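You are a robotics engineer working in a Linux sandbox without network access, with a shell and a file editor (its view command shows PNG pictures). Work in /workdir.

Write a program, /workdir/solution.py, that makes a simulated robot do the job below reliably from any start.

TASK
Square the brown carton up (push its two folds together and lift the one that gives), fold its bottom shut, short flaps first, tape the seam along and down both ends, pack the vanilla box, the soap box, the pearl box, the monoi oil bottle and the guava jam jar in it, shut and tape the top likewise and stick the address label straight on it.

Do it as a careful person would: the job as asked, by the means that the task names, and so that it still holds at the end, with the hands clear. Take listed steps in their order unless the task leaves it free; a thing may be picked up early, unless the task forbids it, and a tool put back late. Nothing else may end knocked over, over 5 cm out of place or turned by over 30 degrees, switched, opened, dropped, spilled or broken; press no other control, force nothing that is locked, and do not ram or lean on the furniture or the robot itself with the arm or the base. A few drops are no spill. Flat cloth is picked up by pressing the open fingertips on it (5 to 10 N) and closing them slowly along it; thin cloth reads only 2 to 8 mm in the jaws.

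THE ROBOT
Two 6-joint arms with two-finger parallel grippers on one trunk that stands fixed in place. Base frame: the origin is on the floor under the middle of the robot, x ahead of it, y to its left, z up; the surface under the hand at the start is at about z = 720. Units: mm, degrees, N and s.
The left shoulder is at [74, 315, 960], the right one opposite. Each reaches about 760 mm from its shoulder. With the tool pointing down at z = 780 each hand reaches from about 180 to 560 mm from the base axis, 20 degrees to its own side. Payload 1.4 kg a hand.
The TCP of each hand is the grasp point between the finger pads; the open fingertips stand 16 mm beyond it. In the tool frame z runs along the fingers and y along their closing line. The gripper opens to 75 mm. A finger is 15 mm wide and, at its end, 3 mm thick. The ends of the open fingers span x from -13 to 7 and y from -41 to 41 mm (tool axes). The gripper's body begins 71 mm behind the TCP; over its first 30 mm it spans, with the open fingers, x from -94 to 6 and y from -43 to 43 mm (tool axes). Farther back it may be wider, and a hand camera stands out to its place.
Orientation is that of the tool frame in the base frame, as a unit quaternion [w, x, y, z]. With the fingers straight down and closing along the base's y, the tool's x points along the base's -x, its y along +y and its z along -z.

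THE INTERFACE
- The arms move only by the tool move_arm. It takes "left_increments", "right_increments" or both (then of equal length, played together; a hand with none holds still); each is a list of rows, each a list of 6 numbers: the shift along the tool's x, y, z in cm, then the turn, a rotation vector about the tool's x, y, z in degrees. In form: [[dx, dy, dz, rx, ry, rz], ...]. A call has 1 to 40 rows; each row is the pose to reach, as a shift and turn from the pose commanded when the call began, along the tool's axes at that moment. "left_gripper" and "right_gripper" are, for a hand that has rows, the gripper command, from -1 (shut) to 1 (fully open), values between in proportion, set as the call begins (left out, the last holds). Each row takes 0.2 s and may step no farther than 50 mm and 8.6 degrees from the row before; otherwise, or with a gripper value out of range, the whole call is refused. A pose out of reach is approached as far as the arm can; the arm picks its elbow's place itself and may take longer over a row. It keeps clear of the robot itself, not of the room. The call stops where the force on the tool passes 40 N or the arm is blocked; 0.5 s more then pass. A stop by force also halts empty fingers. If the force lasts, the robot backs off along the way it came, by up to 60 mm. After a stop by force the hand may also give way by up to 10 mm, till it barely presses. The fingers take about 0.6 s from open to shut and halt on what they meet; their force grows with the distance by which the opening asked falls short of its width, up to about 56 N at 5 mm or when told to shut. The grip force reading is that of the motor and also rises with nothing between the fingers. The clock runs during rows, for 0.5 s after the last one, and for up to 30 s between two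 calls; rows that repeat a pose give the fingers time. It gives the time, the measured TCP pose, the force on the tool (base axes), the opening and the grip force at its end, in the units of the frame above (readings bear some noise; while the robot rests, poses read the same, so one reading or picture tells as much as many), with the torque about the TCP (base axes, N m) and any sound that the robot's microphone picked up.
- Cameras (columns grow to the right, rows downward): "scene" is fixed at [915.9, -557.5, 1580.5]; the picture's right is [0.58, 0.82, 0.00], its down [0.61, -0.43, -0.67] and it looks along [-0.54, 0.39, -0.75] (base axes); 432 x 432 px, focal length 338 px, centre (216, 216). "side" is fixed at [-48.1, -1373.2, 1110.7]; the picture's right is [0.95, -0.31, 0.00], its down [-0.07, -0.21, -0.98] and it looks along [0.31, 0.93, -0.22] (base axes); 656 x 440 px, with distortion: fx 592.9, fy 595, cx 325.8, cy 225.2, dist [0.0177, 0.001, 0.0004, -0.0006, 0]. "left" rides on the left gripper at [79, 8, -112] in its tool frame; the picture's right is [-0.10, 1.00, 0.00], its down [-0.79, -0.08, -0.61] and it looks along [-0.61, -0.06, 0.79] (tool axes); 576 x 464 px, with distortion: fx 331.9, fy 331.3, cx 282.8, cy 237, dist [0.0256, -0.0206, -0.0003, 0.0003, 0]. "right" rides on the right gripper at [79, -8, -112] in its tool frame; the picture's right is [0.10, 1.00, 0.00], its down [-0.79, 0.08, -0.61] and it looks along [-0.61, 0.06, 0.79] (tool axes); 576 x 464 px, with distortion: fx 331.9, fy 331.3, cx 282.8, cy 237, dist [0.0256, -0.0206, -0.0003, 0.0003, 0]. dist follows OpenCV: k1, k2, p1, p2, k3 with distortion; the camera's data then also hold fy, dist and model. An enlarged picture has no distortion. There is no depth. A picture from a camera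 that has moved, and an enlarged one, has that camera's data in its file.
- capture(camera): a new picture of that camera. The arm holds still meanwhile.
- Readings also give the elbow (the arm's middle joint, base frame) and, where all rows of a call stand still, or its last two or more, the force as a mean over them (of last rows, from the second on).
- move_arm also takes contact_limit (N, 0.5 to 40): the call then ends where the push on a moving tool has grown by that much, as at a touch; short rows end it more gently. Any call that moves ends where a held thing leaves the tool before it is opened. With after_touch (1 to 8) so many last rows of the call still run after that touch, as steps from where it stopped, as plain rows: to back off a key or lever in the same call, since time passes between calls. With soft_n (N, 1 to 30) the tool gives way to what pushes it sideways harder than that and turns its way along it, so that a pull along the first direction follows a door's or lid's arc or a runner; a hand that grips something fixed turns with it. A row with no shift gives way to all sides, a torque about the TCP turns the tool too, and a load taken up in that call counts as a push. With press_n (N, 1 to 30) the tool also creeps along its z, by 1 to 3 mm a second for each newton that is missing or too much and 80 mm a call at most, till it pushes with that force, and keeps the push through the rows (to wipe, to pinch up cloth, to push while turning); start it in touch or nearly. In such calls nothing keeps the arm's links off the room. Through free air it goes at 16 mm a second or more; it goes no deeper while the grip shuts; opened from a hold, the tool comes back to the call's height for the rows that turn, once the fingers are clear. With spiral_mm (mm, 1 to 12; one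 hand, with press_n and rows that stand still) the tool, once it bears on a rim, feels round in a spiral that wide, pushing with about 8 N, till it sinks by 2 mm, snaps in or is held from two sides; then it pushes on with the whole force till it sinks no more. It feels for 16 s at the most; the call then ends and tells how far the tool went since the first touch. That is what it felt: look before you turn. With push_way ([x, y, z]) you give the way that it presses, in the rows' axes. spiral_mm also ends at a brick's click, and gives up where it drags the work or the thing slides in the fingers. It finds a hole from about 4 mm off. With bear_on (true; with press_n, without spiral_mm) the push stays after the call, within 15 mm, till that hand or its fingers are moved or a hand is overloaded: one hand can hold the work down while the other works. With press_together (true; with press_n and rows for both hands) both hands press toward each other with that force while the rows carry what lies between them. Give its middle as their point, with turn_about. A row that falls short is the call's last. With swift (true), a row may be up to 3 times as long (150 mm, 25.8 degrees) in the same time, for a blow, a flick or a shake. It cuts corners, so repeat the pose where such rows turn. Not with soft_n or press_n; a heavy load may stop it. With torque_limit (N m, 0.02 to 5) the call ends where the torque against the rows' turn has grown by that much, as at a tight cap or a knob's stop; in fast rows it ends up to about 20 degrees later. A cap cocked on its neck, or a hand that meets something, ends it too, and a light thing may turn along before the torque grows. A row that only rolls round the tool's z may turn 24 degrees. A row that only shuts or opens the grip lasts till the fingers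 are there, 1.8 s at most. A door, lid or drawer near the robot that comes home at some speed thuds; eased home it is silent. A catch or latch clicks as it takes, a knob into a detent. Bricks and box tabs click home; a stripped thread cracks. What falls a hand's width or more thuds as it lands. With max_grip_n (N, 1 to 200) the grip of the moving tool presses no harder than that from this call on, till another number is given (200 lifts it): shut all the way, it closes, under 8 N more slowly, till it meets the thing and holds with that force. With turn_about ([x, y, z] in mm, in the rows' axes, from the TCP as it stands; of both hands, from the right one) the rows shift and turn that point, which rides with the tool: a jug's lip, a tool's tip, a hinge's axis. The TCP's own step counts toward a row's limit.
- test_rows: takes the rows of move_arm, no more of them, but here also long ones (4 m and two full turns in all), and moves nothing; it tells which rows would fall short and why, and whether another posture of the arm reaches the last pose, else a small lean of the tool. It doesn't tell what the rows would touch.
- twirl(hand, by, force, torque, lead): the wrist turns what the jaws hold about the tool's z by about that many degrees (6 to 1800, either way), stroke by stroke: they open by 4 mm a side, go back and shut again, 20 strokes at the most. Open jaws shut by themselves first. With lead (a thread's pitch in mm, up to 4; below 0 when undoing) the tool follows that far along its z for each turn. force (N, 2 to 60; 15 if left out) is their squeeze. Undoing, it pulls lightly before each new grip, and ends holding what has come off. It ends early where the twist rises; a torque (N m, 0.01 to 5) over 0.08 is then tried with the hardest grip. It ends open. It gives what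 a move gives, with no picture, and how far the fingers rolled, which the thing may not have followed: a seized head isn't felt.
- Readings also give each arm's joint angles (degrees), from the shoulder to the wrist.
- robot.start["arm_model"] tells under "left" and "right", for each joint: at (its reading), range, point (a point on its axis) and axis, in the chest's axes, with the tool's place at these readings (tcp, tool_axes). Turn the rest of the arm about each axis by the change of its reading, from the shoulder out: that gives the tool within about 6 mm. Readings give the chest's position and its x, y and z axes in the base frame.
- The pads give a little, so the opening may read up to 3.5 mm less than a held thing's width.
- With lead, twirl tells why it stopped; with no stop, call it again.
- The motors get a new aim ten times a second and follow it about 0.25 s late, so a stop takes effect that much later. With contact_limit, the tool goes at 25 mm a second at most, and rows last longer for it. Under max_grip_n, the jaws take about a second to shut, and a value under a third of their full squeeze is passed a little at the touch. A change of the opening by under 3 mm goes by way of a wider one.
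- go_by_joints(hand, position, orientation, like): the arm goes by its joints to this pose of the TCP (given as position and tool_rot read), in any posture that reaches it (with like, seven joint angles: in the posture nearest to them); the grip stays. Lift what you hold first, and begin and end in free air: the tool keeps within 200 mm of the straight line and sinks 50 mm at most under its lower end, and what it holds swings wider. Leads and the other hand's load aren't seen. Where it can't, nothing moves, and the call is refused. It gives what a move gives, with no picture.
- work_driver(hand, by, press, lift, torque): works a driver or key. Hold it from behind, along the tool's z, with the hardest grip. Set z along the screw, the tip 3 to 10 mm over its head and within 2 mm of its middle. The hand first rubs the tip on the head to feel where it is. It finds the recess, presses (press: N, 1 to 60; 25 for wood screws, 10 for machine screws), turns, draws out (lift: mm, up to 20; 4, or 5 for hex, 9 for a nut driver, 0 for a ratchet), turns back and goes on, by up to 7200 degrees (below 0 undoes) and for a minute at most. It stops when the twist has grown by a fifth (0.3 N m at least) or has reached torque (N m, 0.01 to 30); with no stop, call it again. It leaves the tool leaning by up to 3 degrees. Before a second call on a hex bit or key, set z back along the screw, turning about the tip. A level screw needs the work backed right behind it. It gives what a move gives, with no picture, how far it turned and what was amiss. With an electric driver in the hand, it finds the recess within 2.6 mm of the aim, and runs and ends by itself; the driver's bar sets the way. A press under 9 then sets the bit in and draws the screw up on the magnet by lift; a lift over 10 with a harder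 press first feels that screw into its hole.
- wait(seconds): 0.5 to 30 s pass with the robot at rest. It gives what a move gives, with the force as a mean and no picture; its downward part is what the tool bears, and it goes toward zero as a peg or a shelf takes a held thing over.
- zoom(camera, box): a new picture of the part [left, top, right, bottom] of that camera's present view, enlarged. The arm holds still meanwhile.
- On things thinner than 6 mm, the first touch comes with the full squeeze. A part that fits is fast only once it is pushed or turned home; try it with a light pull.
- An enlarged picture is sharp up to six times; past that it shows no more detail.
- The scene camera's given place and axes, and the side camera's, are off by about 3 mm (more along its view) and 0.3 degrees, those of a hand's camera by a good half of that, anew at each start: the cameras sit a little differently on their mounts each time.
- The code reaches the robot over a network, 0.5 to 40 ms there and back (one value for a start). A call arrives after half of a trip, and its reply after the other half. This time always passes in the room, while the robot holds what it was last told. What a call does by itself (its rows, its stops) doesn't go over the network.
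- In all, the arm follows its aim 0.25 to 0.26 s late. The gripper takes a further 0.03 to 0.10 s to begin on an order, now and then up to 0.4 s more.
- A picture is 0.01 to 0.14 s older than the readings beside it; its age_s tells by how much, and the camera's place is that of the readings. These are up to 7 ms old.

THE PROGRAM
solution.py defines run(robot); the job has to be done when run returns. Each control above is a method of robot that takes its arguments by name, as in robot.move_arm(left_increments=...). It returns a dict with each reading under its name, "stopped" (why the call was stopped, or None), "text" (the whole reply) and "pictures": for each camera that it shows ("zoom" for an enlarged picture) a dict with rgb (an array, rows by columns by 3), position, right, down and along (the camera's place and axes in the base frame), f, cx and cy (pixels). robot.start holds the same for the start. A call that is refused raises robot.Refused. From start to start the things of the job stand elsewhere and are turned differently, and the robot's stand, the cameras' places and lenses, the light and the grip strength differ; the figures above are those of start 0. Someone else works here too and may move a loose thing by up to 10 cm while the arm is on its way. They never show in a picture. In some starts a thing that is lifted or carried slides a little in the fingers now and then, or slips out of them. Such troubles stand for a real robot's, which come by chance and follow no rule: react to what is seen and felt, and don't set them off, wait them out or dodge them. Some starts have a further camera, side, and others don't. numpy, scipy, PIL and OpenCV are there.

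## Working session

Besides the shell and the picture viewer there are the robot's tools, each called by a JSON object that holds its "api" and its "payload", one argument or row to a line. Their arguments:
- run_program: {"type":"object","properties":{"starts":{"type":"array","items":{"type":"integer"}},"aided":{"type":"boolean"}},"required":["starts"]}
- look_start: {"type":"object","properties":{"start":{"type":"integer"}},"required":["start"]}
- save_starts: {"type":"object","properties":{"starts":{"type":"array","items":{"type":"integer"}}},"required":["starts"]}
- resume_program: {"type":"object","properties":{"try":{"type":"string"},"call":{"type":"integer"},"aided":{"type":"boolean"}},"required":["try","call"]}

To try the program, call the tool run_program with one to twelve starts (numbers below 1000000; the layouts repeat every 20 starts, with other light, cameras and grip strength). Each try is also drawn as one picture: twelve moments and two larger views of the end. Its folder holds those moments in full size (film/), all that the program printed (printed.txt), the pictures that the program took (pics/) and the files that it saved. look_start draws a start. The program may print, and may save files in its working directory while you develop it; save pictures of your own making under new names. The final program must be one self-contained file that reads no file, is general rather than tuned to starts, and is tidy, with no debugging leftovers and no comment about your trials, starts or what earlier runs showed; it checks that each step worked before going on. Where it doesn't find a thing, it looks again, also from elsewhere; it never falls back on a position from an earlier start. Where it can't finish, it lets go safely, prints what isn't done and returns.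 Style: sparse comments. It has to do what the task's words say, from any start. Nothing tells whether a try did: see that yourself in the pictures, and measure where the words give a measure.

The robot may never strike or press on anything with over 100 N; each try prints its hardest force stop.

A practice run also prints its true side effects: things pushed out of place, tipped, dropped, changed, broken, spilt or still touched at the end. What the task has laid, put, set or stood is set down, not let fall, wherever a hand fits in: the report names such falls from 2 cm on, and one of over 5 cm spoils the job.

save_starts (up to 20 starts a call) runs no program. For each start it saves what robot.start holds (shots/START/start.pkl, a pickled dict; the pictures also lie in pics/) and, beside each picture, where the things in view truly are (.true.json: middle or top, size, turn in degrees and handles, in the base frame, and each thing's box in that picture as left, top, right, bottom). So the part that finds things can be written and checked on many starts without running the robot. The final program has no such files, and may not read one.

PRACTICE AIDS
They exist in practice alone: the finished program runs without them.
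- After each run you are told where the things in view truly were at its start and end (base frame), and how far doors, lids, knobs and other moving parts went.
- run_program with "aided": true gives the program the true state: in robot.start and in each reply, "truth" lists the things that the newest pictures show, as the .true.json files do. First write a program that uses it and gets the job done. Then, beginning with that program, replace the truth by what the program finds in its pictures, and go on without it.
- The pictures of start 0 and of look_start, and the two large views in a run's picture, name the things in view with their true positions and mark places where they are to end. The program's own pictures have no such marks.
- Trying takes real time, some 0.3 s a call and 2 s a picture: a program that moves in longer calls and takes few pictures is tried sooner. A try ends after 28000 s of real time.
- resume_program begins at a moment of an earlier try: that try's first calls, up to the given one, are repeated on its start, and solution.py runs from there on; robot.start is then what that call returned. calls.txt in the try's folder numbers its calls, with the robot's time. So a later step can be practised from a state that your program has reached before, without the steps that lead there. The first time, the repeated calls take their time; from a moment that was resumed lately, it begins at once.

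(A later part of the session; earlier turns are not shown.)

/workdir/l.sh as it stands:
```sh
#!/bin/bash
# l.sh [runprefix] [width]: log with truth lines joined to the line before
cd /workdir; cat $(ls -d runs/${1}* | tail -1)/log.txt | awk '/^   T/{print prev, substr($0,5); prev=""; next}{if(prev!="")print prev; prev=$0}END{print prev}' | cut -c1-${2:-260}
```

```bash
cd /workdir && ./l.sh 036 220 | grep -v "truth" | tail -17
```

```text
 th90 l e[-1 10 -6] F[0 2 5] | r e[  1 -12  -3] F[-0 -3  5]   t97 w=89 lbf=94 rbf=92 C319,1,861 y-90 t90
 th100 l e[-2  9 -5] F[-0 -1  3] | r e[  1 -10  -3] F[ 1 -0  4]   t98 w=89 lbf=104 rbf=104 C319,1,861 y-90 t90
   t107 w=89 lbf=105 rbf=105 C319,1,861 y-90 t90
back th20 l e[ 1  1 -0] F[ 4 -1  2] | r e[ 3 -1 -1] F[ 2  0 -1]   t109 w=89 lbf=62 rbf=62 C320,2,861 y-90 t90
   t118 w=89  C319,2,861 y-90 t90
m16,32 g169   t121 w=89 fbf=-3 C385,6,881 y-160 t94
   t125 w=89 fbf=0 C388,4,861 y-160 t90
   t133 w=89 btf=1 C388,4,861 y-160 t90
MARK a call 65
left th0 m52,48 g190 l e[11 -7 16] F[-2  6  0] | r e[-8  8  3] F[ 2 -5  2]   t134 w=90 btf=-1 fbf=5 C390,9,870 y-163 t93
left th10 m52,48 g178 l e[ 9 -0  6] F[-2  7  1] | r e[-7  4  2] F[ 2 -5  2]   t135 w=90  C391,5,873 y-163 t94
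left th20 m52,48 g165 l e[6 6 6] F[-4  7  2] | r e[-5 -0  1] F[ 3 -5  3]   t136 w=90 btf=3 C392,0,873 y-163 t94
left th30 m52,48 g153 l e[ 5 15 -3] F[-2  9  2] | r e[-3 -4 -0] F[ 2 -6  2]   t137 w=90 bbf=1 btf=6 C394,-4,872 y-163 t94
left th45 m51,48 g135 l e[ -1  28 -15] F[-4 10  4] | r e[-2 -8 -2] F[ 2 -6  2]   t138 w=90 btf=11 C395,-9,867 y-163 t93
left th60 m50,48 g122 l e[ -8  37 -24] F[-2  6  3] | r e[ -1 -10  -3] F[ 1 -5  1]   t140 w=90 btf=5 fbf=4 C396,-13,861 y-162 t90
left th75 m50,48 g115 l e[-8 36 -9] F[-3  7 16] | r e[  1 -15  -4] F[ 1 -6  2]   t141 w=90 btf=9 fbf=2 C397,-18,861 y-162 t90
left th90 m50,48 g112 l e[-7 31  6] F[-5  7 19] | r e[  3 -21  -6] F[ 1 -6  1]   t142 w=90 bbf=3 btf=13 fbf=-0 C399,-25,861 y-162 t90
```

```bash
cd /workdir; ls; wc -l src/*.py tools/*.py
```

```text
__pycache__
b.sh
l.sh
pics
runs
shots
solution.py
src
start0
tools
view
   40 src/body.py
    1 src/cal_dev.py
   85 src/core.py
   80 src/dev.py
   23 src/exp.py
   32 src/flaps.py
    8 src/flip.py
   20 src/gun.py
  177 src/motion.py
   27 src/sq.py
   10 src/tape.py
   88 tools/cal1.py
    3 tools/cal2.py
   30 tools/cal3.py
   33 tools/cal4.py
   35 tools/cal5.py
   26 tools/common.py
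   22 tools/k1.py
   19 tools/k2.py
    7 tools/k3.py
   17 tools/k4.py
   20 tools/kin0.py
   22 tools/m.py
    7 tools/t1.py
    9 tools/t2.py
   15 tools/t3.py
    3 tools/t4.py
   14 tools/t5.py
  873 total
```

```bash
cd /workdir; cat src/core.py src/motion.py
```

```text
import re

import numpy as np
import cv2
from scipy.spatial.transform import Rotation

X, Y, Z = np.eye(3)
SIGN = {"left": 1.0, "right": -1.0}
LIMITS = np.array([[-148, 173], [-88, 118], [2, 175], [-88, 88], [2, 178], [-118, 118]], float)
WRIST = np.array([44.0, 0.0, 166.3])


def vec(*a):
    return np.array(a, float)


def unit(v):
    return np.asarray(v, float) / (np.linalg.norm(v) + 1e-12)


def rot(axis, degrees):
    return Rotation.from_rotvec(unit(axis) * np.radians(degrees)).as_matrix()


def rotvec(R):
    return np.degrees(Rotation.from_matrix(R).as_rotvec())


def from_rotvec(v):
    return Rotation.from_rotvec(np.radians(v)).as_matrix()


def tool(z, y):
    """Tool axes with the fingers along z, closing along y."""
    z = unit(z)
    y = unit(y - np.dot(y, z) * z)
    return np.column_stack([np.cross(y, z), y, z])


def down(yaw=0.0, pitch=0.0):
    """Fingers down, then pitched forward and turned about the vertical."""
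    return rot(Z, yaw) @ rot(Y, -pitch) @ tool(-Z, Y)


def joints(side, p, R):
    """Joint angles for a TCP pose, and their least distance from a limit (negative: out of reach)."""
    s = SIGN[side]
    w = p - R @ WRIST - vec(60, 300 * s, 960)
    yaw = np.arctan2(w[1], w[0])
    Ra = rot(Z, -np.degrees(yaw)) @ R
    swing = np.arcsin(np.clip(Ra[1, 2], -1, 1))
    pitch = np.arctan2(-Ra[2, 2], Ra[0, 2])
    if pitch < -np.pi / 2:
        pitch += 2 * np.pi
    Rw = rot(Z, -np.degrees(swing)) @ rot(Y, -np.degrees(pitch)) @ Ra
    roll = np.arctan2(Rw[2, 1], Rw[1, 1])
    r = np.hypot(w[0], w[1]) - 20 - 74 * np.cos(pitch)
    h = w[2] + 74 * np.sin(pitch)
    a, b, d = 264.0, np.hypot(245, 60), np.hypot(r, h)
    over = d - (a + b - 4)
    d = np.clip(d, 20, a + b - 1e-6)
    shoulder = np.arctan2(r, h) - np.arccos(np.clip((a * a + d * d - b * b) / (2 * a * d), -1, 1))
    elbow = np.pi - np.arccos(np.clip((a * a + b * b - d * d) / (2 * a * b), -1, 1)) + np.arctan2(60, 245)
    q = np.degrees([-s * yaw, shoulder, elbow, pitch - shoulder - elbow + np.pi / 2, np.pi / 2 + s * swing, -s * roll])
    return q, min((q - LIMITS[:, 0]).min(), (LIMITS[:, 1] - q).min(), -over / 2)


def pose_of(reply, side):
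    w, x, y, z = reply[side + "_tool_rot"]
    return np.array(reply[side + "_position"], float), Rotation.from_quat([x, y, z, w]).as_matrix()


def forward(side, q):
    """TCP pose at these joint angles, and the points along the arm."""
    s = SIGN[side]
    R = rot(Z, -s * q[0])
    pts = [vec(60, 300 * s, 960) + R @ vec(20, 0, 0)]
    R = R @ rot(Y, q[1])
    pts.append(pts[-1] + R @ vec(0, 0, 264))
    R = R @ rot(Y, q[2] - 90)
    pts.append(pts[-1] + R @ vec(245, 0, 60))
    R = R @ rot(Y, q[3])
    pts.append(pts[-1] + R @ vec(74, 0, 0))
    R = R @ rot(Z, s * (q[4] - 90)) @ rot(X, -s * q[5]) @ tool(X, Y)
    return pts[-1] + R @ WRIST, R, pts


FRICTION = vec(0.18, 0.55, 0.58, 0.55, 0.55, 0.3)
STIFFNESS = vec(80, 80, 80, 10, 10, 10) * np.pi / 180
BACKLASH = 0.08


class Trouble(Exception):
    pass


def jacobian(side, q):
    """Columns: shift (mm) and turn (degrees) of the TCP for one degree of each joint."""
    s = SIGN[side]
    p, R, pts = forward(side, q)
    bend = rot(Z, -s * q[0]) @ Y
    axes = [-s * Z, bend, bend, bend, s * np.cross(unit(pts[3] - pts[2]), bend), -s * R[:, 2]]
    points = [vec(60, 300 * s, 960), pts[0], pts[1], pts[2], pts[3], pts[3]]
    return np.array([np.r_[np.cross(a, p - o) * np.pi / 180, a] for a, o in zip(axes, points)]).T


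def between(a, b, u):
    return a[0] + (b[0] - a[0]) * u, from_rotvec(rotvec(b[1] @ a[1].T) * u) @ a[1]


def apart(a, b):
    return np.linalg.norm(a[0] - b[0]), np.linalg.norm(rotvec(b[1] @ a[1].T))


class Arm:
    """One arm: its calibration, what it was last told and where it truly is."""

    def __init__(self, side, reply):
        self.side = side
        self.cal = np.zeros(15)
        self.lag = np.zeros(6)
        self.bias = np.zeros(6)
        self.load = None
        self.push = None
        self.read(reply)
        self.told = pose_of(reply, side)
        self.aim = self.pose

    def read(self, reply):
        self.q = joints(self.side, *pose_of(reply, self.side))[0]
        self.width = reply[self.side + "_gripper_width"]
        self.force = np.array(reply[self.side + "_wrist_force"])

    def true(self, q, lag, cal):
        p, R, _ = forward(self.side, q + cal[:6] - BACKLASH * lag)
        return p + cal[6:9], R

    @property
    def pose(self):
        return self.true(self.q, self.lag, self.cal)

    def motor(self, p, R):
        q = joints(self.side, p - self.cal[6:9], R)[0] - self.cal[:6]
        return q

    def margin(self, p, R):
        q, m = joints(self.side, p - self.cal[6:9], R)
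        q = q - self.cal[:6]
        return min(m + 2, (q - LIMITS[:, 0]).min(), (LIMITS[:, 1] - q).min())

    def give(self, q, R):
        """How far the soft joints must be led to bear the load and to push."""
        J, lead = jacobian(self.side, q), np.zeros(6)
        for extra in (self.load, self.push):
            if extra is not None:
                force, point = extra
                lead += (J[:3].T @ force * 180 / np.pi + J[3:].T @ np.cross(R @ point, force)) / 1000 / STIFFNESS
        return lead

    def order(self, p, R):
        q = self.motor(p, R)
        self.lag = np.clip(self.lag + (q - self.motor(*self.aim)) / 0.2, -1, 1)
        self.aim = (p, R)
        q = q + (FRICTION + BACKLASH) * self.lag + self.bias + self.give(q, R)
        return forward(self.side, np.clip(q, LIMITS[:, 0] + 0.3, LIMITS[:, 1] - 0.3))[:2]


class Rig:
    def __init__(self, robot):
        self.robot = robot
        self.arm = {side: Arm(side, robot.start) for side in SIGN}
        self.left, self.right = self.arm["left"], self.arm["right"]
        self.reply = robot.start
        self.why = None
        self.carrying = False

    def take(self, reply):
        self.reply = reply
        for arm in self.arm.values():
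            arm.read(reply)

    def send(self, orders, grip, options):
        """Plays commanded poses; False if the robot stopped short of their end."""
        poses = {side: [self.arm[side].told] + list(o) for side, o in orders.items()}
        fine = {side: [] for side in poses}
        for k in range(len(next(iter(orders.values())))):
            steps = [apart(p[k], p[k + 1]) for p in poses.values()]
            n = int(np.ceil(max(max(d / 48, a / 8.3, 1) for d, a in steps)))
            for side, p in poses.items():
                fine[side] += [between(p[k], p[k + 1], (i + 1) / n) for i in range(n)]
        count = len(next(iter(fine.values())))
        for first in range(0, count, 40):
            args = dict(options)
            for side, path in fine.items():
                p0, R0 = self.arm[side].told
                args[side + "_increments"] = [[*map(float, R0.T @ (p - p0) / 10), *map(float, rotvec(R0.T @ R))]
                                              for p, R in path[first:first + 40]]
                if side in grip:
                    args[side + "_gripper"] = float(np.clip(grip[side] / 37.5 - 1, -1, 1))
            reply = self.robot.move_arm(**args)
            self.take(reply)
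            for side, path in fine.items():
                self.arm[side].told = path[first:first + 40][-1]
            lost = [side for side in fine if side + " hand out of reach" in reply["text"]]
            note(reply)
            if reply["stopped"] and "held thing left" in reply["stopped"] and not self.carrying:
                for side in fine:
                    self.arm[side].told = pose_of(reply, side)
                done = int(re.search(r"in row (\d+)", reply["text"]).group(1))
                return self.send({side: path[first + done - 1:] for side, path in fine.items()}, grip, options)
            if reply["stopped"] or lost:
                self.why = reply["stopped"] or "out of reach"
                for side in (fine if reply["stopped"] else lost):
                    arm = self.arm[side]
                    arm.told = pose_of(reply, side)
                    arm.aim, arm.bias = arm.pose, np.zeros(6)
                return False
        return True

    def move(self, left=None, right=None, speed=150, turn=35, grip=None, hold=0, **options):
        """Takes the tools through their waypoints (true poses), in step with each other."""
        paths = {side: [self.arm[side].aim] + (path if isinstance(path, list) else [path])
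                 for side, path in (("left", left), ("right", right)) if path is not None}
        longest = max(map(len, paths.values()))
        paths = {side: path + path[-1:] * (longest - len(path)) for side, path in paths.items()}
        times = np.cumsum([0] + [max(max(d / speed, a / turn, 1e-4) for d, a in
                                     (apart(p[k], p[k + 1]) for p in paths.values())) for k in range(longest - 1)])
        rows = int(np.ceil(times[-1] / 0.2))
        orders = {side: [] for side in paths}
        for t in np.linspace(0, times[-1], rows + 1)[1:]:
            k = min(np.searchsorted(times, t - 1e-9), longest - 1) - 1
            for side, path in paths.items():
                orders[side].append(self.arm[side].order(*between(path[k], path[k + 1], (t - times[k]) / (times[k + 1] - times[k]))))
        return self.send({side: o + o[-1:] * hold for side, o in orders.items()}, grip or {}, options)

    def grip(self, side, width, force=200, rows=4):
        arm = self.arm[side]
        self.send({side: [arm.told] * rows}, {side: width}, {"max_grip_n": force})
        return arm.width

    def settle(self, *sides, tol=1.5, tries=2):
        """Takes out what is left between the aim and the pose reached; for free air only."""
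        for _ in range(tries):
            todo = {}
            for side in sides:
                arm = self.arm[side]
                d, a = apart(arm.pose, arm.aim)
                if d > tol or a > tol / 2:
                    miss = arm.motor(*arm.aim) + BACKLASH * arm.lag - arm.q
                    arm.bias = np.clip(arm.bias + miss, -6, 6)
                    arm.lag = np.where(abs(miss) > 0.1, np.sign(miss), arm.lag)
                    todo[side] = arm.aim
            if not todo:
                return
            self.move(**todo)

    def swing(self, side, goal, **options):
        """A move that is straight in the joints."""
        a, b = joints(side, *self.arm[side].aim)[0], joints(side, *goal)[0]
        self.arm[side].bias = np.zeros(6)
        return self.move(**{side: [forward(side, a + (b - a) * u)[:2] for u in np.linspace(0, 1, 13)[1:]]},
                         **{"speed": 220, "turn": 40, **options})
```

```bash
cd /workdir; for f in body dev sq flip flaps gun tape exp cal_dev; do echo "#### $f"; cat src/$f.py; done; cat b.sh l.sh tools/m.py tools/common.py
```

```text
#### body


def beads(a, b, r, r2=None):
    """Balls (x, y, z, radius) along a rod."""
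    r2 = r if r2 is None else r2
    n = int(np.linalg.norm(np.subtract(b, a)) / (0.5 * (r + r2))) + 2
    return np.linspace(np.r_[a, r], np.r_[b, r2], n)


PALM = np.vstack([beads((x, -29, -85), (x, 29, -85), 15) for x in (-80, -55, -30, -8)]
                 + [beads((-44, 0, -115), (-44, 0, -170), 31), beads((10, 0, -92), (70, 0, -115), 9), [[85, 0, -122, 21]]])


def hand_balls(width):
    w = width / 2
    finger = np.vstack([beads((3, 2, 12), (-3, 14, -58), 4, 13), beads((-10, 2, 12), (-50, 8, -35), 4, 9),
                        beads((-50, 8, -35), (-85, 14, -58), 9, 13), beads((-15, 6, -15), (-40, 14, -58), 7, 13)]) + [0, w, 0, 0]
    return np.vstack([PALM, finger, finger * [1, -1, 1, 1]])


def placed(balls, p, R):
    return np.column_stack([balls[:, :3] @ R.T + p, balls[:, 3]])


def arm_balls(side, p, R, width=0):
    _, _, (shoulder, elbow, wrist, swivel) = forward(side, joints(side, p, R)[0])
    bend = unit(np.cross(Z, shoulder - vec(60, 300 * SIGN[side], 0)))
    fore = rot(bend, 13.8) @ unit(wrist - elbow)
    out = np.cross(unit(swivel - wrist), bend)
    return np.vstack([beads(shoulder, elbow, 48), beads(elbow + 60 * np.cross(fore, bend), wrist, 42), beads(wrist, swivel + 62 * out, 36),
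                      placed(hand_balls(width), p, R)])


def gap(a, b):
    return (np.linalg.norm(a[:, None, :3] - b[None, :, :3], axis=2) - a[:, None, 3] - b[None, :, 3]).min()


def box_gap(balls, centre, R, half):
    d = np.abs((balls[:, :3] - centre) @ R) - half
    return (np.linalg.norm(np.maximum(d, 0), axis=1) + np.minimum(d.max(1), 0) - balls[:, 3]).min()
#### dev


import time, pickle
np.set_printoptions(precision=1, suppress=True, linewidth=220)
LOG = open('log.txt', 'w')
def log(*a): print(*a, file=LOG, flush=True)
STD = ('position','tool_rot','wrist_force','moment','gripper_width','finger_force','joint angles','elbow','chest','clock','allow a turn','mean force','stops so far')
def note(r):
    e = [l for l in r['text'].split('\n') if not any(k in l.split(':')[0] for k in STD)]
    if e: log('  !', r['clock'], [x[:230] for x in e])
def show(g, tag, *sides):
    for s in sides or SIGN:
        a = g.arm[s]; p, R = a.pose
        log(tag, g.reply['clock'], s[0], p, 'err', p - a.aim[0], rotvec(R @ a.aim[1].T), 'F', a.force, 'w', a.width, 'm%.0f' % a.margin(*a.aim))
def px(c, p):
    d = np.asarray(p) - c['position']
    return vec(c['cx'] + c['f'] * (d @ c['right']) / (d @ c['along']), c['cy'] + c['f'] * (d @ c['down']) / (d @ c['along']))
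NSNAP = [0]
CAMS = {}
TRUTH = {}
def snap(g, tag, p, size=260, cam='scene'):
    if cam not in CAMS:
        CAMS[cam] = g.robot.start['pictures'][cam] if cam in g.robot.start.get('pictures', {}) else g.robot.capture(camera=cam)['pictures'][cam]
    c = CAMS[cam]; u = px(c, p); h = size * c['f'] / ((p - c['position']) @ c['along'])
    H, W = c['rgb'].shape[:2]; hw = h * W / H; h = min(h, H / 2); hw = min(hw, W / 2)
    u = np.clip(u, [hw, h], [W - hw, H - h])
    r = g.robot.zoom(camera=cam, box=[int(u[0] - hw), int(u[1] - h), int(u[0] + hw), int(u[1] + h)])
    NSNAP[0] += 1
    im = r['pictures']['zoom']['rgb']
    cv2.imwrite('s%02d_%s.jpg' % (NSNAP[0], tag), (255 * (im[:, :, ::-1] / 255.) ** 0.75).astype(np.uint8))
    for t in r.get('truth', []): TRUTH[t['name']] = t
    if 'truth' in r:
        log('   truth', tag, ' '.join('%s=%s' % (''.join(w[0] for w in t['name'].split()[2:]), t['now']) for t in r['truth'] if 'now' in t),
            [(t['centre'], t['yaw'], t['tilt']) for t in r['truth'] if t['name'] == 'brown carton'])
    return r['pictures']['zoom']
def handsnap(g, tag, side):
    r = g.robot.capture(camera=side); NSNAP[0] += 1
    cv2.imwrite('s%02d_%s.jpg' % (NSNAP[0], tag), r['pictures'][side]['rgb'][:, :, ::-1])
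def devrig(robot, n):
    g = Rig(Counted(robot))
    for s in SIGN:
        g.arm[s].cal = np.array(CAL[n][s]); g.arm[s].aim = g.arm[s].pose
    for t in robot.start.get('truth', []): TRUTH[t['name']] = t
    x,y,a={0:(424,-371,10),1:(374,-421,10),5:(435,-401,17)}[n];TRUTH['blue tape gun']=dict(centre=[x,y,749],yaw=a)
    return g
def tip(p,R,at=(-3,0,16)):
    return np.asarray(p,float)-R@vec(*at),R
ANG={}
def tr(g,tag='',all=False):
    r=g.reply; out=[]
    for t in sorted(r.get('truth',[]),key=lambda t:t['name']):
        n=''.join(w[0] for w in t['name'].split()[2:])
        if n in('lw','rw','bw'): ANG['w']=180-t['now'] if n=='bw' else t['now']
        elif 'now' in t and (all or abs(t['now']-ANG.get(n,0))>0.6):
            out.append('%s=%.0f'%(n,t['now'])); ANG[n]=t['now']
        TRUTH[t['name']]=t
    log('   T',tag,'t%.0f w=%.0f'%(r['clock'],ANG.get('w',0)),' '.join(out),*['C%d,%d,%d y%d t%d'%(*t['centre'], t['yaw'], t['tilt']) for t in r.get('truth',[]) if t['name'] == 'brown carton'])
def brief(g,tag):
    log(tag,' | '.join('%s e%s F%s'%(s[0],np.round(a.pose[0]-a.aim[0]),np.round(a.force)) for s,a in g.arm.items()).replace('. ',' ').replace('.]',']'))
def ang(g,name):
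    for t in g.reply.get('truth',[]): TRUTH[t['name']]=t
    return TRUTH['brown carton '+name]['now']
class Counted:
    def __init__(self, robot, n=0): self.r, self.n = robot, n
    def __getattr__(self, k):
        a = getattr(self.r, k)
        if k in ('start', 'Refused'): return a
        def f(*x, **kw):
            self.n += 1
            return a(*x, **kw)
        return f
def mark(g, name, **extra):
    pickle.dump(dict(n=g.robot.n, arms={s: a.__dict__ for s, a in g.arm.items()}, truth=TRUTH, cams=CAMS, extra=extra), open('ck_%s.pkl' % name, 'wb'))
    log('MARK', name, 'call', g.robot.n); print('MARK', name, 'call', g.robot.n)
def resume(robot, run, name):
    d = pickle.load(open('/workdir/runs/%s/ck_%s.pkl' % (run, name), 'rb'))
    g = Rig(Counted(robot, d['n']))
    for s in SIGN: g.arm[s].__dict__.update(d['arms'][s])
    g.take(robot.start); TRUTH.update(d['truth']); CAMS.update(d['cams'])
    return g, d['extra']
#### sq
c=vec(405,35,720);W=24;T=vec(-3,0,16);ll=30
def L(y,z,lean): return tip(c+vec(0,y,z),rot(X,-lean)@down(0,0))
def V(th,lam,sh=0,dy=0,dz=0):
    t,l=np.radians([th,lam])
    ky,kz=-120-170*np.cos(t),7+170*np.sin(t)
    ny=ky+min(W/np.cos(l),-3.5*np.sin(t)+W*np.sin(l)/np.tan(t)+W*np.cos(l))
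    return tip(c+vec(0,ny+sh+dy,kz+dz),rot(X,lam)@down(0,0),(-3,W/2,16))
def go(g,th,P,sh=0,left=True,zl=1,lam=None,H=0):
    t=np.radians(th)
    f=vec(0,np.cos(t),-np.sin(t))*P+H*vec(0,np.sin(t),np.cos(t))
    g.right.push=(f,T); g.left.push=(vec(0,-max(f[1],0),-1 if zl<2 else 0),T) if left else None
    g.move(left=L(124+sh,zl,ll) if left else None,right=V(th,lam or np.interp(th,[15,70,90,135],[10,35,40,25]),sh),speed=60,hold=1);brief(g,'th%d'%th);tr(g)
def square(g):
    g.move(left=L(133,150,ll),right=V(2,10,0,-8,150),grip={'left':0,'right':W})
    g.move(left=L(135,20,ll),right=V(2,10,0,-8,20));g.settle('left','right')
    g.move(left=L(133,2,ll),right=V(2,10,0,-8,-1),speed=40)
    g.move(left=L(124,1,ll),right=V(2,10,0,0,-1),speed=40)
    for F,z in [(10,-1),(10,12),(14,12),(18,12),(22,12)]:
        g.left.push=(vec(0,-F,-1),T);g.right.push=(vec(0,F,0),T)
        g.move(left=L(124,1,ll),right=V(2,10,0,0,z),speed=40,hold=1)
        tr(g)
        if ANG['w']>3: break
    for th,P in [(12,14),(25,11),(45,8),(65,7),(88,5)]: go(g,th,P,H=2)
    go(g,88,2,0,zl=15,H=1);go(g,88,2,-120,zl=15,H=0)
    go(g,88,7,-120,zl=15,H=2)
    g.left.push=None
    g.move(left=[L(50,30,ll),L(180,250,20)]);tr(g,'left gone')
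#### flip
def side(s,p,dl,pitch,roll):
    R=rot(Y,pitch-90)@rot(X,-SIGN[s]*(90-dl))@down()@rot(Z,roll*-SIGN[s])
    return tip(p,R)
def both(g,c,dy,pitch,roll,F=0,sp=80,dl=40):
    for s in SIGN: g.arm[s].push=(vec(0,-SIGN[s]*F,0),T)
    goal={s:side(s,c+vec(0,SIGN[s]*(122+dy),0),dl,pitch,roll) for s in SIGN}
    m=[g.arm[s].margin(*goal[s]) for s in SIGN]
    g.move(**goal,speed=sp,grip={'left':0,'right':0});brief(g,'%s %d %d m%d,%d'%(c,pitch,roll,*m));tr(g)
#### flaps
C=vec(406,0.5,861)
def arc(n,half,up,th,r,gap,C=C):
    t=np.radians(th);nn=n*np.cos(t)+Z*np.sin(t)
    return C+n*half+up*Z+r*(Z*np.cos(t)-n*np.sin(t))+(2+gap)*nn,nn
def sflap(s,th,r=66,gap=0,lam=None):
    lam=lam or np.interp(th,[0,110,150],[40,35,12])
    p,nn=arc(SIGN[s]*Y,121.7,52,th,r,gap)
    return tip(p,rot(X,-SIGN[s]*lam)@down(-90*SIGN[s]),(np.interp(th+lam,[80,100],[-13,7]),0,16)),nn
def sgo(g,ths,tag='',F=0,sides=SIGN,**k):
    for s in sides: g.arm[s].push=(-F*sflap(s,ths[-1])[1],T)
    g.move(**{s:[sflap(s,th,**k)[0] for th in ths] for s in sides},speed=80,hold=1);brief(g,'%s th%d'%(tag,ths[-1]));tr(g)

def lflap(s,K,yaw,th,r=68,gap=0):
    n=rot(Z,yaw)@Y*SIGN[s]
    p,nn=arc(n,87,55.5,th,r,gap+3,K)
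    return tip(p,rot(Z,yaw)@rot(X,-SIGN[s]*28)@down(0,25)),nn
def lgo(g,K,yaw,ths,tag='',F=0,sides=SIGN,**k):
    for s in sides: g.arm[s].push=(-F*lflap(s,K,yaw,ths[-1])[1],T)
    goal={s:[lflap(s,K,yaw,th,**k)[0] for th in ths] for s in sides}
    g.move(**goal,speed=80,hold=1);brief(g,'%s th%d %s'%(tag,ths[-1],chk(g)));tr(g)
def chk(g):
    return 'm%d,%d g%d'%(*[a.margin(*a.aim) for a in g.arm.values()],gap(*[arm_balls(s,*a.aim) for s,a in g.arm.items()]))
def centre():
    t=TRUTH['brown carton'];return vec(*t['centre'])+87*rot(Z,t['yaw']+90)@X,t['yaw']+180
def other(s): return 'left' if s=='right' else 'right'
def straddle(K,yaw,a,h): return tip(K+rot(Z,yaw)@vec(a,0,57.5+h),down(yaw,35),(5,0,16))
def lfold(g,K,yaw,s,ths,down_n):
    o=other(s)
    for th in ths:
        goal,nn=lflap(s,K,yaw,th,r=np.interp(th,[50,90],[72,62]))
        g.arm[s].push=(-6*nn,T);g.arm[o].push=(6*nn*vec(1,1,0)-Z*down_n,T)
        g.move(**{s:goal,o:g.arm[o].aim},speed=80,hold=1);brief(g,'%s th%d %s'%(s,th,chk(g)));tr(g)
#### gun
ROLLER=vec(141.5,-50.5,0);GRASP=vec(-48,-17,-5);BETA=40
def gunR(travel,psi):
    t=rot(Z,travel)@X;a=np.radians(psi)
    gx=-Z*np.cos(a)-t*np.sin(a);gy=-t*np.cos(a)+Z*np.sin(a)
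    return np.column_stack([gx,gy,np.cross(gx,gy)])
def gunpose(roller,Rg): return roller-Rg@(ROLLER-GRASP),Rg@down(0,BETA)
def ingun(p): return down(0,BETA).T@(p-GRASP)
def roller_of(a): p,R=a.pose; return p+R@ingun(ROLLER)
def gt(g,tag=''):
    a=g.right;p,R=a.pose
    t=[t for t in g.reply.get('truth',[]) if 'gun' in t['name']]
    log(tag,'t%.0f'%g.reply['clock'],'roller',roller_of(a),'e',roller_of(a)-a.aim[0]-a.aim[1]@ingun(ROLLER),'F',a.force,'m%.0f'%a.margin(*a.aim),'gun-mine',[vec(*x['centre'])-p-R@ingun(vec(0,0,0)) for x in t])
def takegun(g):
    t=TRUTH['blue tape gun'];Rg=rot(Z,t['yaw']);c=vec(*t['centre'])
    p,R=c+Rg@GRASP,Rg@down(0,BETA)
    g.swing('right',(p+vec(0,0,110),R),grip={'right':50})
    g.move(right=(p+vec(0,0,35),R));g.settle('right')
    g.move(right=(p,R),speed=60);g.settle('right');gt(g,'at')
    log('grip',g.grip('right',0));gt(g,'held')
    return p,R
#### tape
class Tape:
    def __init__(s,g,off=12):
        s.g=g;s.K,s.yaw=centre();s.t=rot(Z,s.yaw+180)@X;s.top=s.K+57.5*Z+np.cross(Z,s.t)*off
    def __call__(s,a,z,psi,f=(0,0),sp=50,pic=None,at=None):
        g=s.g;g.right.push=(s.t*f[0]+Z*f[1],ingun(ROLLER))
        g.move(right=gunpose(s.top+s.t*a+Z*z,gunR(s.yaw+180,psi)),speed=sp,hold=2)
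        r=roller_of(g.right)-s.top;F=g.right.force-Z*-4.5;v=np.cross(Z,s.t);gx=g.right.pose[1]@down(0,BETA).T@X
        log('%d %d %d %s %s'%(a,z,psi,f,chk(g)),'at %.0f,%.0f,%.0f psi%.0f'%(r@s.t,r@v,r[2],np.degrees(np.arctan2(-gx@s.t,-gx[2]))),'F %.0f,%.0f,%.0f'%(F@s.t,F@v,F[2]));tr(g)
        if pic: s.pic(pic,a if at is None else at)
    def pic(s,pic,a): snap(s.g,pic,s.top+s.t*a,120);snap(s.g,pic,s.top+s.t*a+10*Z,100,'side')
#### exp
def run(robot):
    g,_=resume(robot,'022_start0','up')
    for s in SIGN: g.arm[s].push=None
    sgo(g,[0],gap=25);g.settle('left','right')
    sgo(g,[0],gap=0)
    for th in (15,40,65,90,100): sgo(g,[th-10,th],F=5)
    g.take(g.robot.wait(seconds=8));tr(g)
    sgo(g,[80,70,50,20],'back',gap=10)
    g.move(left=tip(vec(330,280,1030),down(-30,20)),right=tip(C+vec(-30,-130,180),down(90,30)))
    K,yaw=centre()
    def pinch(K,yaw,dz=0): return K+rot(Z,yaw)@vec(0,87,126+dz),down(yaw,30)
    g.move(right=pinch(K,yaw,50),grip={'right':50});g.settle('right');g.move(right=pinch(K,yaw));g.grip('right',0,25);tr(g)
    K2=vec(420,-80,861)
    g.move(right=[pinch(K,yaw,20)]+[pinch(K+(K2-K)*u,yaw+(20-yaw)*u,20) for u in (.25,.5,.75,1)],speed=80);log(chk(g));tr(g)
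    g.move(right=pinch(K2,20,-1),speed=40);g.grip('right',50);tr(g)
    g.move(right=[pinch(K2,20,50),(lflap('right',K2,20,0,gap=25)[0][0]+70*Z,lflap('right',K2,20,0)[0][1])])
    K,yaw=centre()
    g.move(**{s:(lflap(s,K,yaw,0,gap=25)[0][0]+60*Z,lflap(s,K,yaw,0)[0][1]) for s in SIGN},grip={'left':0,'right':0},max_grip_n=200)
    g.move(left=lflap('left',K,yaw,0,gap=15,r=72)[0],right=lflap('right',K,yaw,0,gap=20,r=0)[0])
    g.move(right=lflap('right',K,yaw,0,gap=6,r=-5)[0]);g.settle('left','right');tr(g)
    mark(g,'a')
    lfold(g,K,yaw,'left',[0,10,20,30,45,60,75,90],0)
    snap(g,'a',K+60*Z,180)
#### cal_dev
CAL={0: {'left': [-0.85, 0.45, 0.71, 1.84, -0.08, 1.18, 7.4, -2.71, 1.58, 0.52, -2.17, 0.83, -0.16, 0.0, 0.04], 'right': [0.25, -0.04, -0.25, 1.35, 0.88, 1.75, 3.78, -0.74, -2.81, -1.67, 1.26, 0.77, 0.23, -0.01, -0.01]}, 1: {'left': [-0.2, 0.12, 0.22, -0.71, 0.6, -1.04, -2.35, -1.44, 0.48, -0.24, 0.17, -1.12, -0.02, 0.0, -0.0], 'right': [-0.58, -0.15, 0.07, -2.87, -1.35, -1.08, -12.51, 0.12, 1.02, -0.51, 1.11, 2.65, 0.14, 0.05, -0.03]}, 5: {'left': [-0.6, 0.2, -0.16, 2.95, 0.51, 1.44, 8.82, -4.67, -2.12, -0.32, -0.68, 0.68, -0.12, -0.14, 0.01], 'right': [-0.05, -0.32, 0.49, 0.06, -0.7, -1.48, 3.77, -2.23, -1.13, 0.58, 0.62, 1.28, 0.14, -0.2, -0.03]}}
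#!/bin/bash
cd /workdir; cat src/core.py src/motion.py src/body.py src/cal_dev.py src/dev.py ${@:-src/exp.py} > solution.py; python3 -m py_compile solution.py
#!/bin/bash
# l.sh [runprefix] [width]: log with truth lines joined to the line before
cd /workdir; cat $(ls -d runs/${1}* | tail -1)/log.txt | awk '/^   T/{print prev, substr($0,5); prev=""; next}{if(prev!="")print prev; prev=$0}END{print prev}' | cut -c1-${2:-260}
#!/usr/bin/env python3
"""montage: m.py RUN(or 'last') pattern cols width [slice]"""
import sys,glob,cv2,numpy as np,os
run=sys.argv[1]
run=sorted(glob.glob('/workdir/runs/*'))[-1] if run=='last' else sorted(glob.glob(f'/workdir/runs/{run}*'))[-1]
fs=[]
for pat in sys.argv[2].split(','): fs+=sorted(glob.glob(f'{run}/{pat}'))
fs=[f for f in fs if f.endswith(('.png','.jpg'))]
cols=int(sys.argv[3]);w=int(sys.argv[4])
if len(sys.argv)>5: fs=eval('fs['+sys.argv[5]+']') if ':' in sys.argv[5] else [fs[i] for i in eval('['+sys.argv[5]+']')]
ims=[]
if not fs: cv2.imwrite("/workdir/view/a.png",np.zeros((8,8,3),np.uint8));sys.exit("no pictures")
for f in fs:
    im=cv2.imread(f);h=int(im.shape[0]*w/im.shape[1])
    im=cv2.resize(im,(w,h),interpolation=cv2.INTER_AREA if w<im.shape[1] else cv2.INTER_CUBIC)
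    cv2.putText(im,os.path.basename(f)[:-4],(3,14),0,0.45,(0,255,255),1);ims.append(im)
rows=[]
for i in range(0,len(ims),cols):
    r=ims[i:i+cols];h=max(a.shape[0] for a in r)
    r=[np.pad(a,((0,h-a.shape[0]),(0,0),(0,0))) for a in r]+[np.zeros((h,w,3),np.uint8)]*(cols-len(r))
    rows.append(np.hstack(r))
cv2.imwrite('/workdir/view/a.png',np.vstack(rows));print(run,len(fs),np.vstack(rows).shape)
exec(open('/workdir/src/core.py').read())
import pickle,json,glob,sys,os
np.set_printoptions(precision=1,suppress=True,linewidth=200)
def start(s): return pickle.load(open(f'/workdir/shots/{s}/start.pkl','rb'))
def truth(s):
    T={}
    for c in ['scene','left','right','side']:
        f=f'/workdir/shots/{s}/pics/000_{c}.true.json'
        if os.path.exists(f):
            for t in json.load(open(f))['things']: T.setdefault(t['name'],t)
    return T
def loadpic(f):
    d=json.load(open(f[:-4]+'.json')); d={k:(np.array(v) if isinstance(v,list) else v) for k,v in d.items()}
    d['rgb']=cv2.imread(f)[:,:,::-1].copy(); return d
def proj(c,P):
    P=np.atleast_2d(P)-c['position']
    x=P@c['right']/(P@c['along']);y=P@c['down']/(P@c['along'])
    if 'dist' in c:
        k1,k2,p1,p2,k3=c['dist'];r=x*x+y*y;g=1+k1*r+k2*r*r+k3*r**3
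        x,y=x*g+2*p1*x*y+p2*(r+2*x*x),y*g+p1*(r+2*y*y)+2*p2*x*y
    return np.stack([c['cx']+c['f']*x,c['cy']+c.get('fy',c['f'])*y],-1)
exec(open('/workdir/src/body.py').read())
def tip(p,R,at=(-3,0,16)):
    return np.asarray(p,float)-R@vec(*at),R
def mg(s,p,R):
    q,m=joints(s,p,R);return min(m,163-q[2])
```

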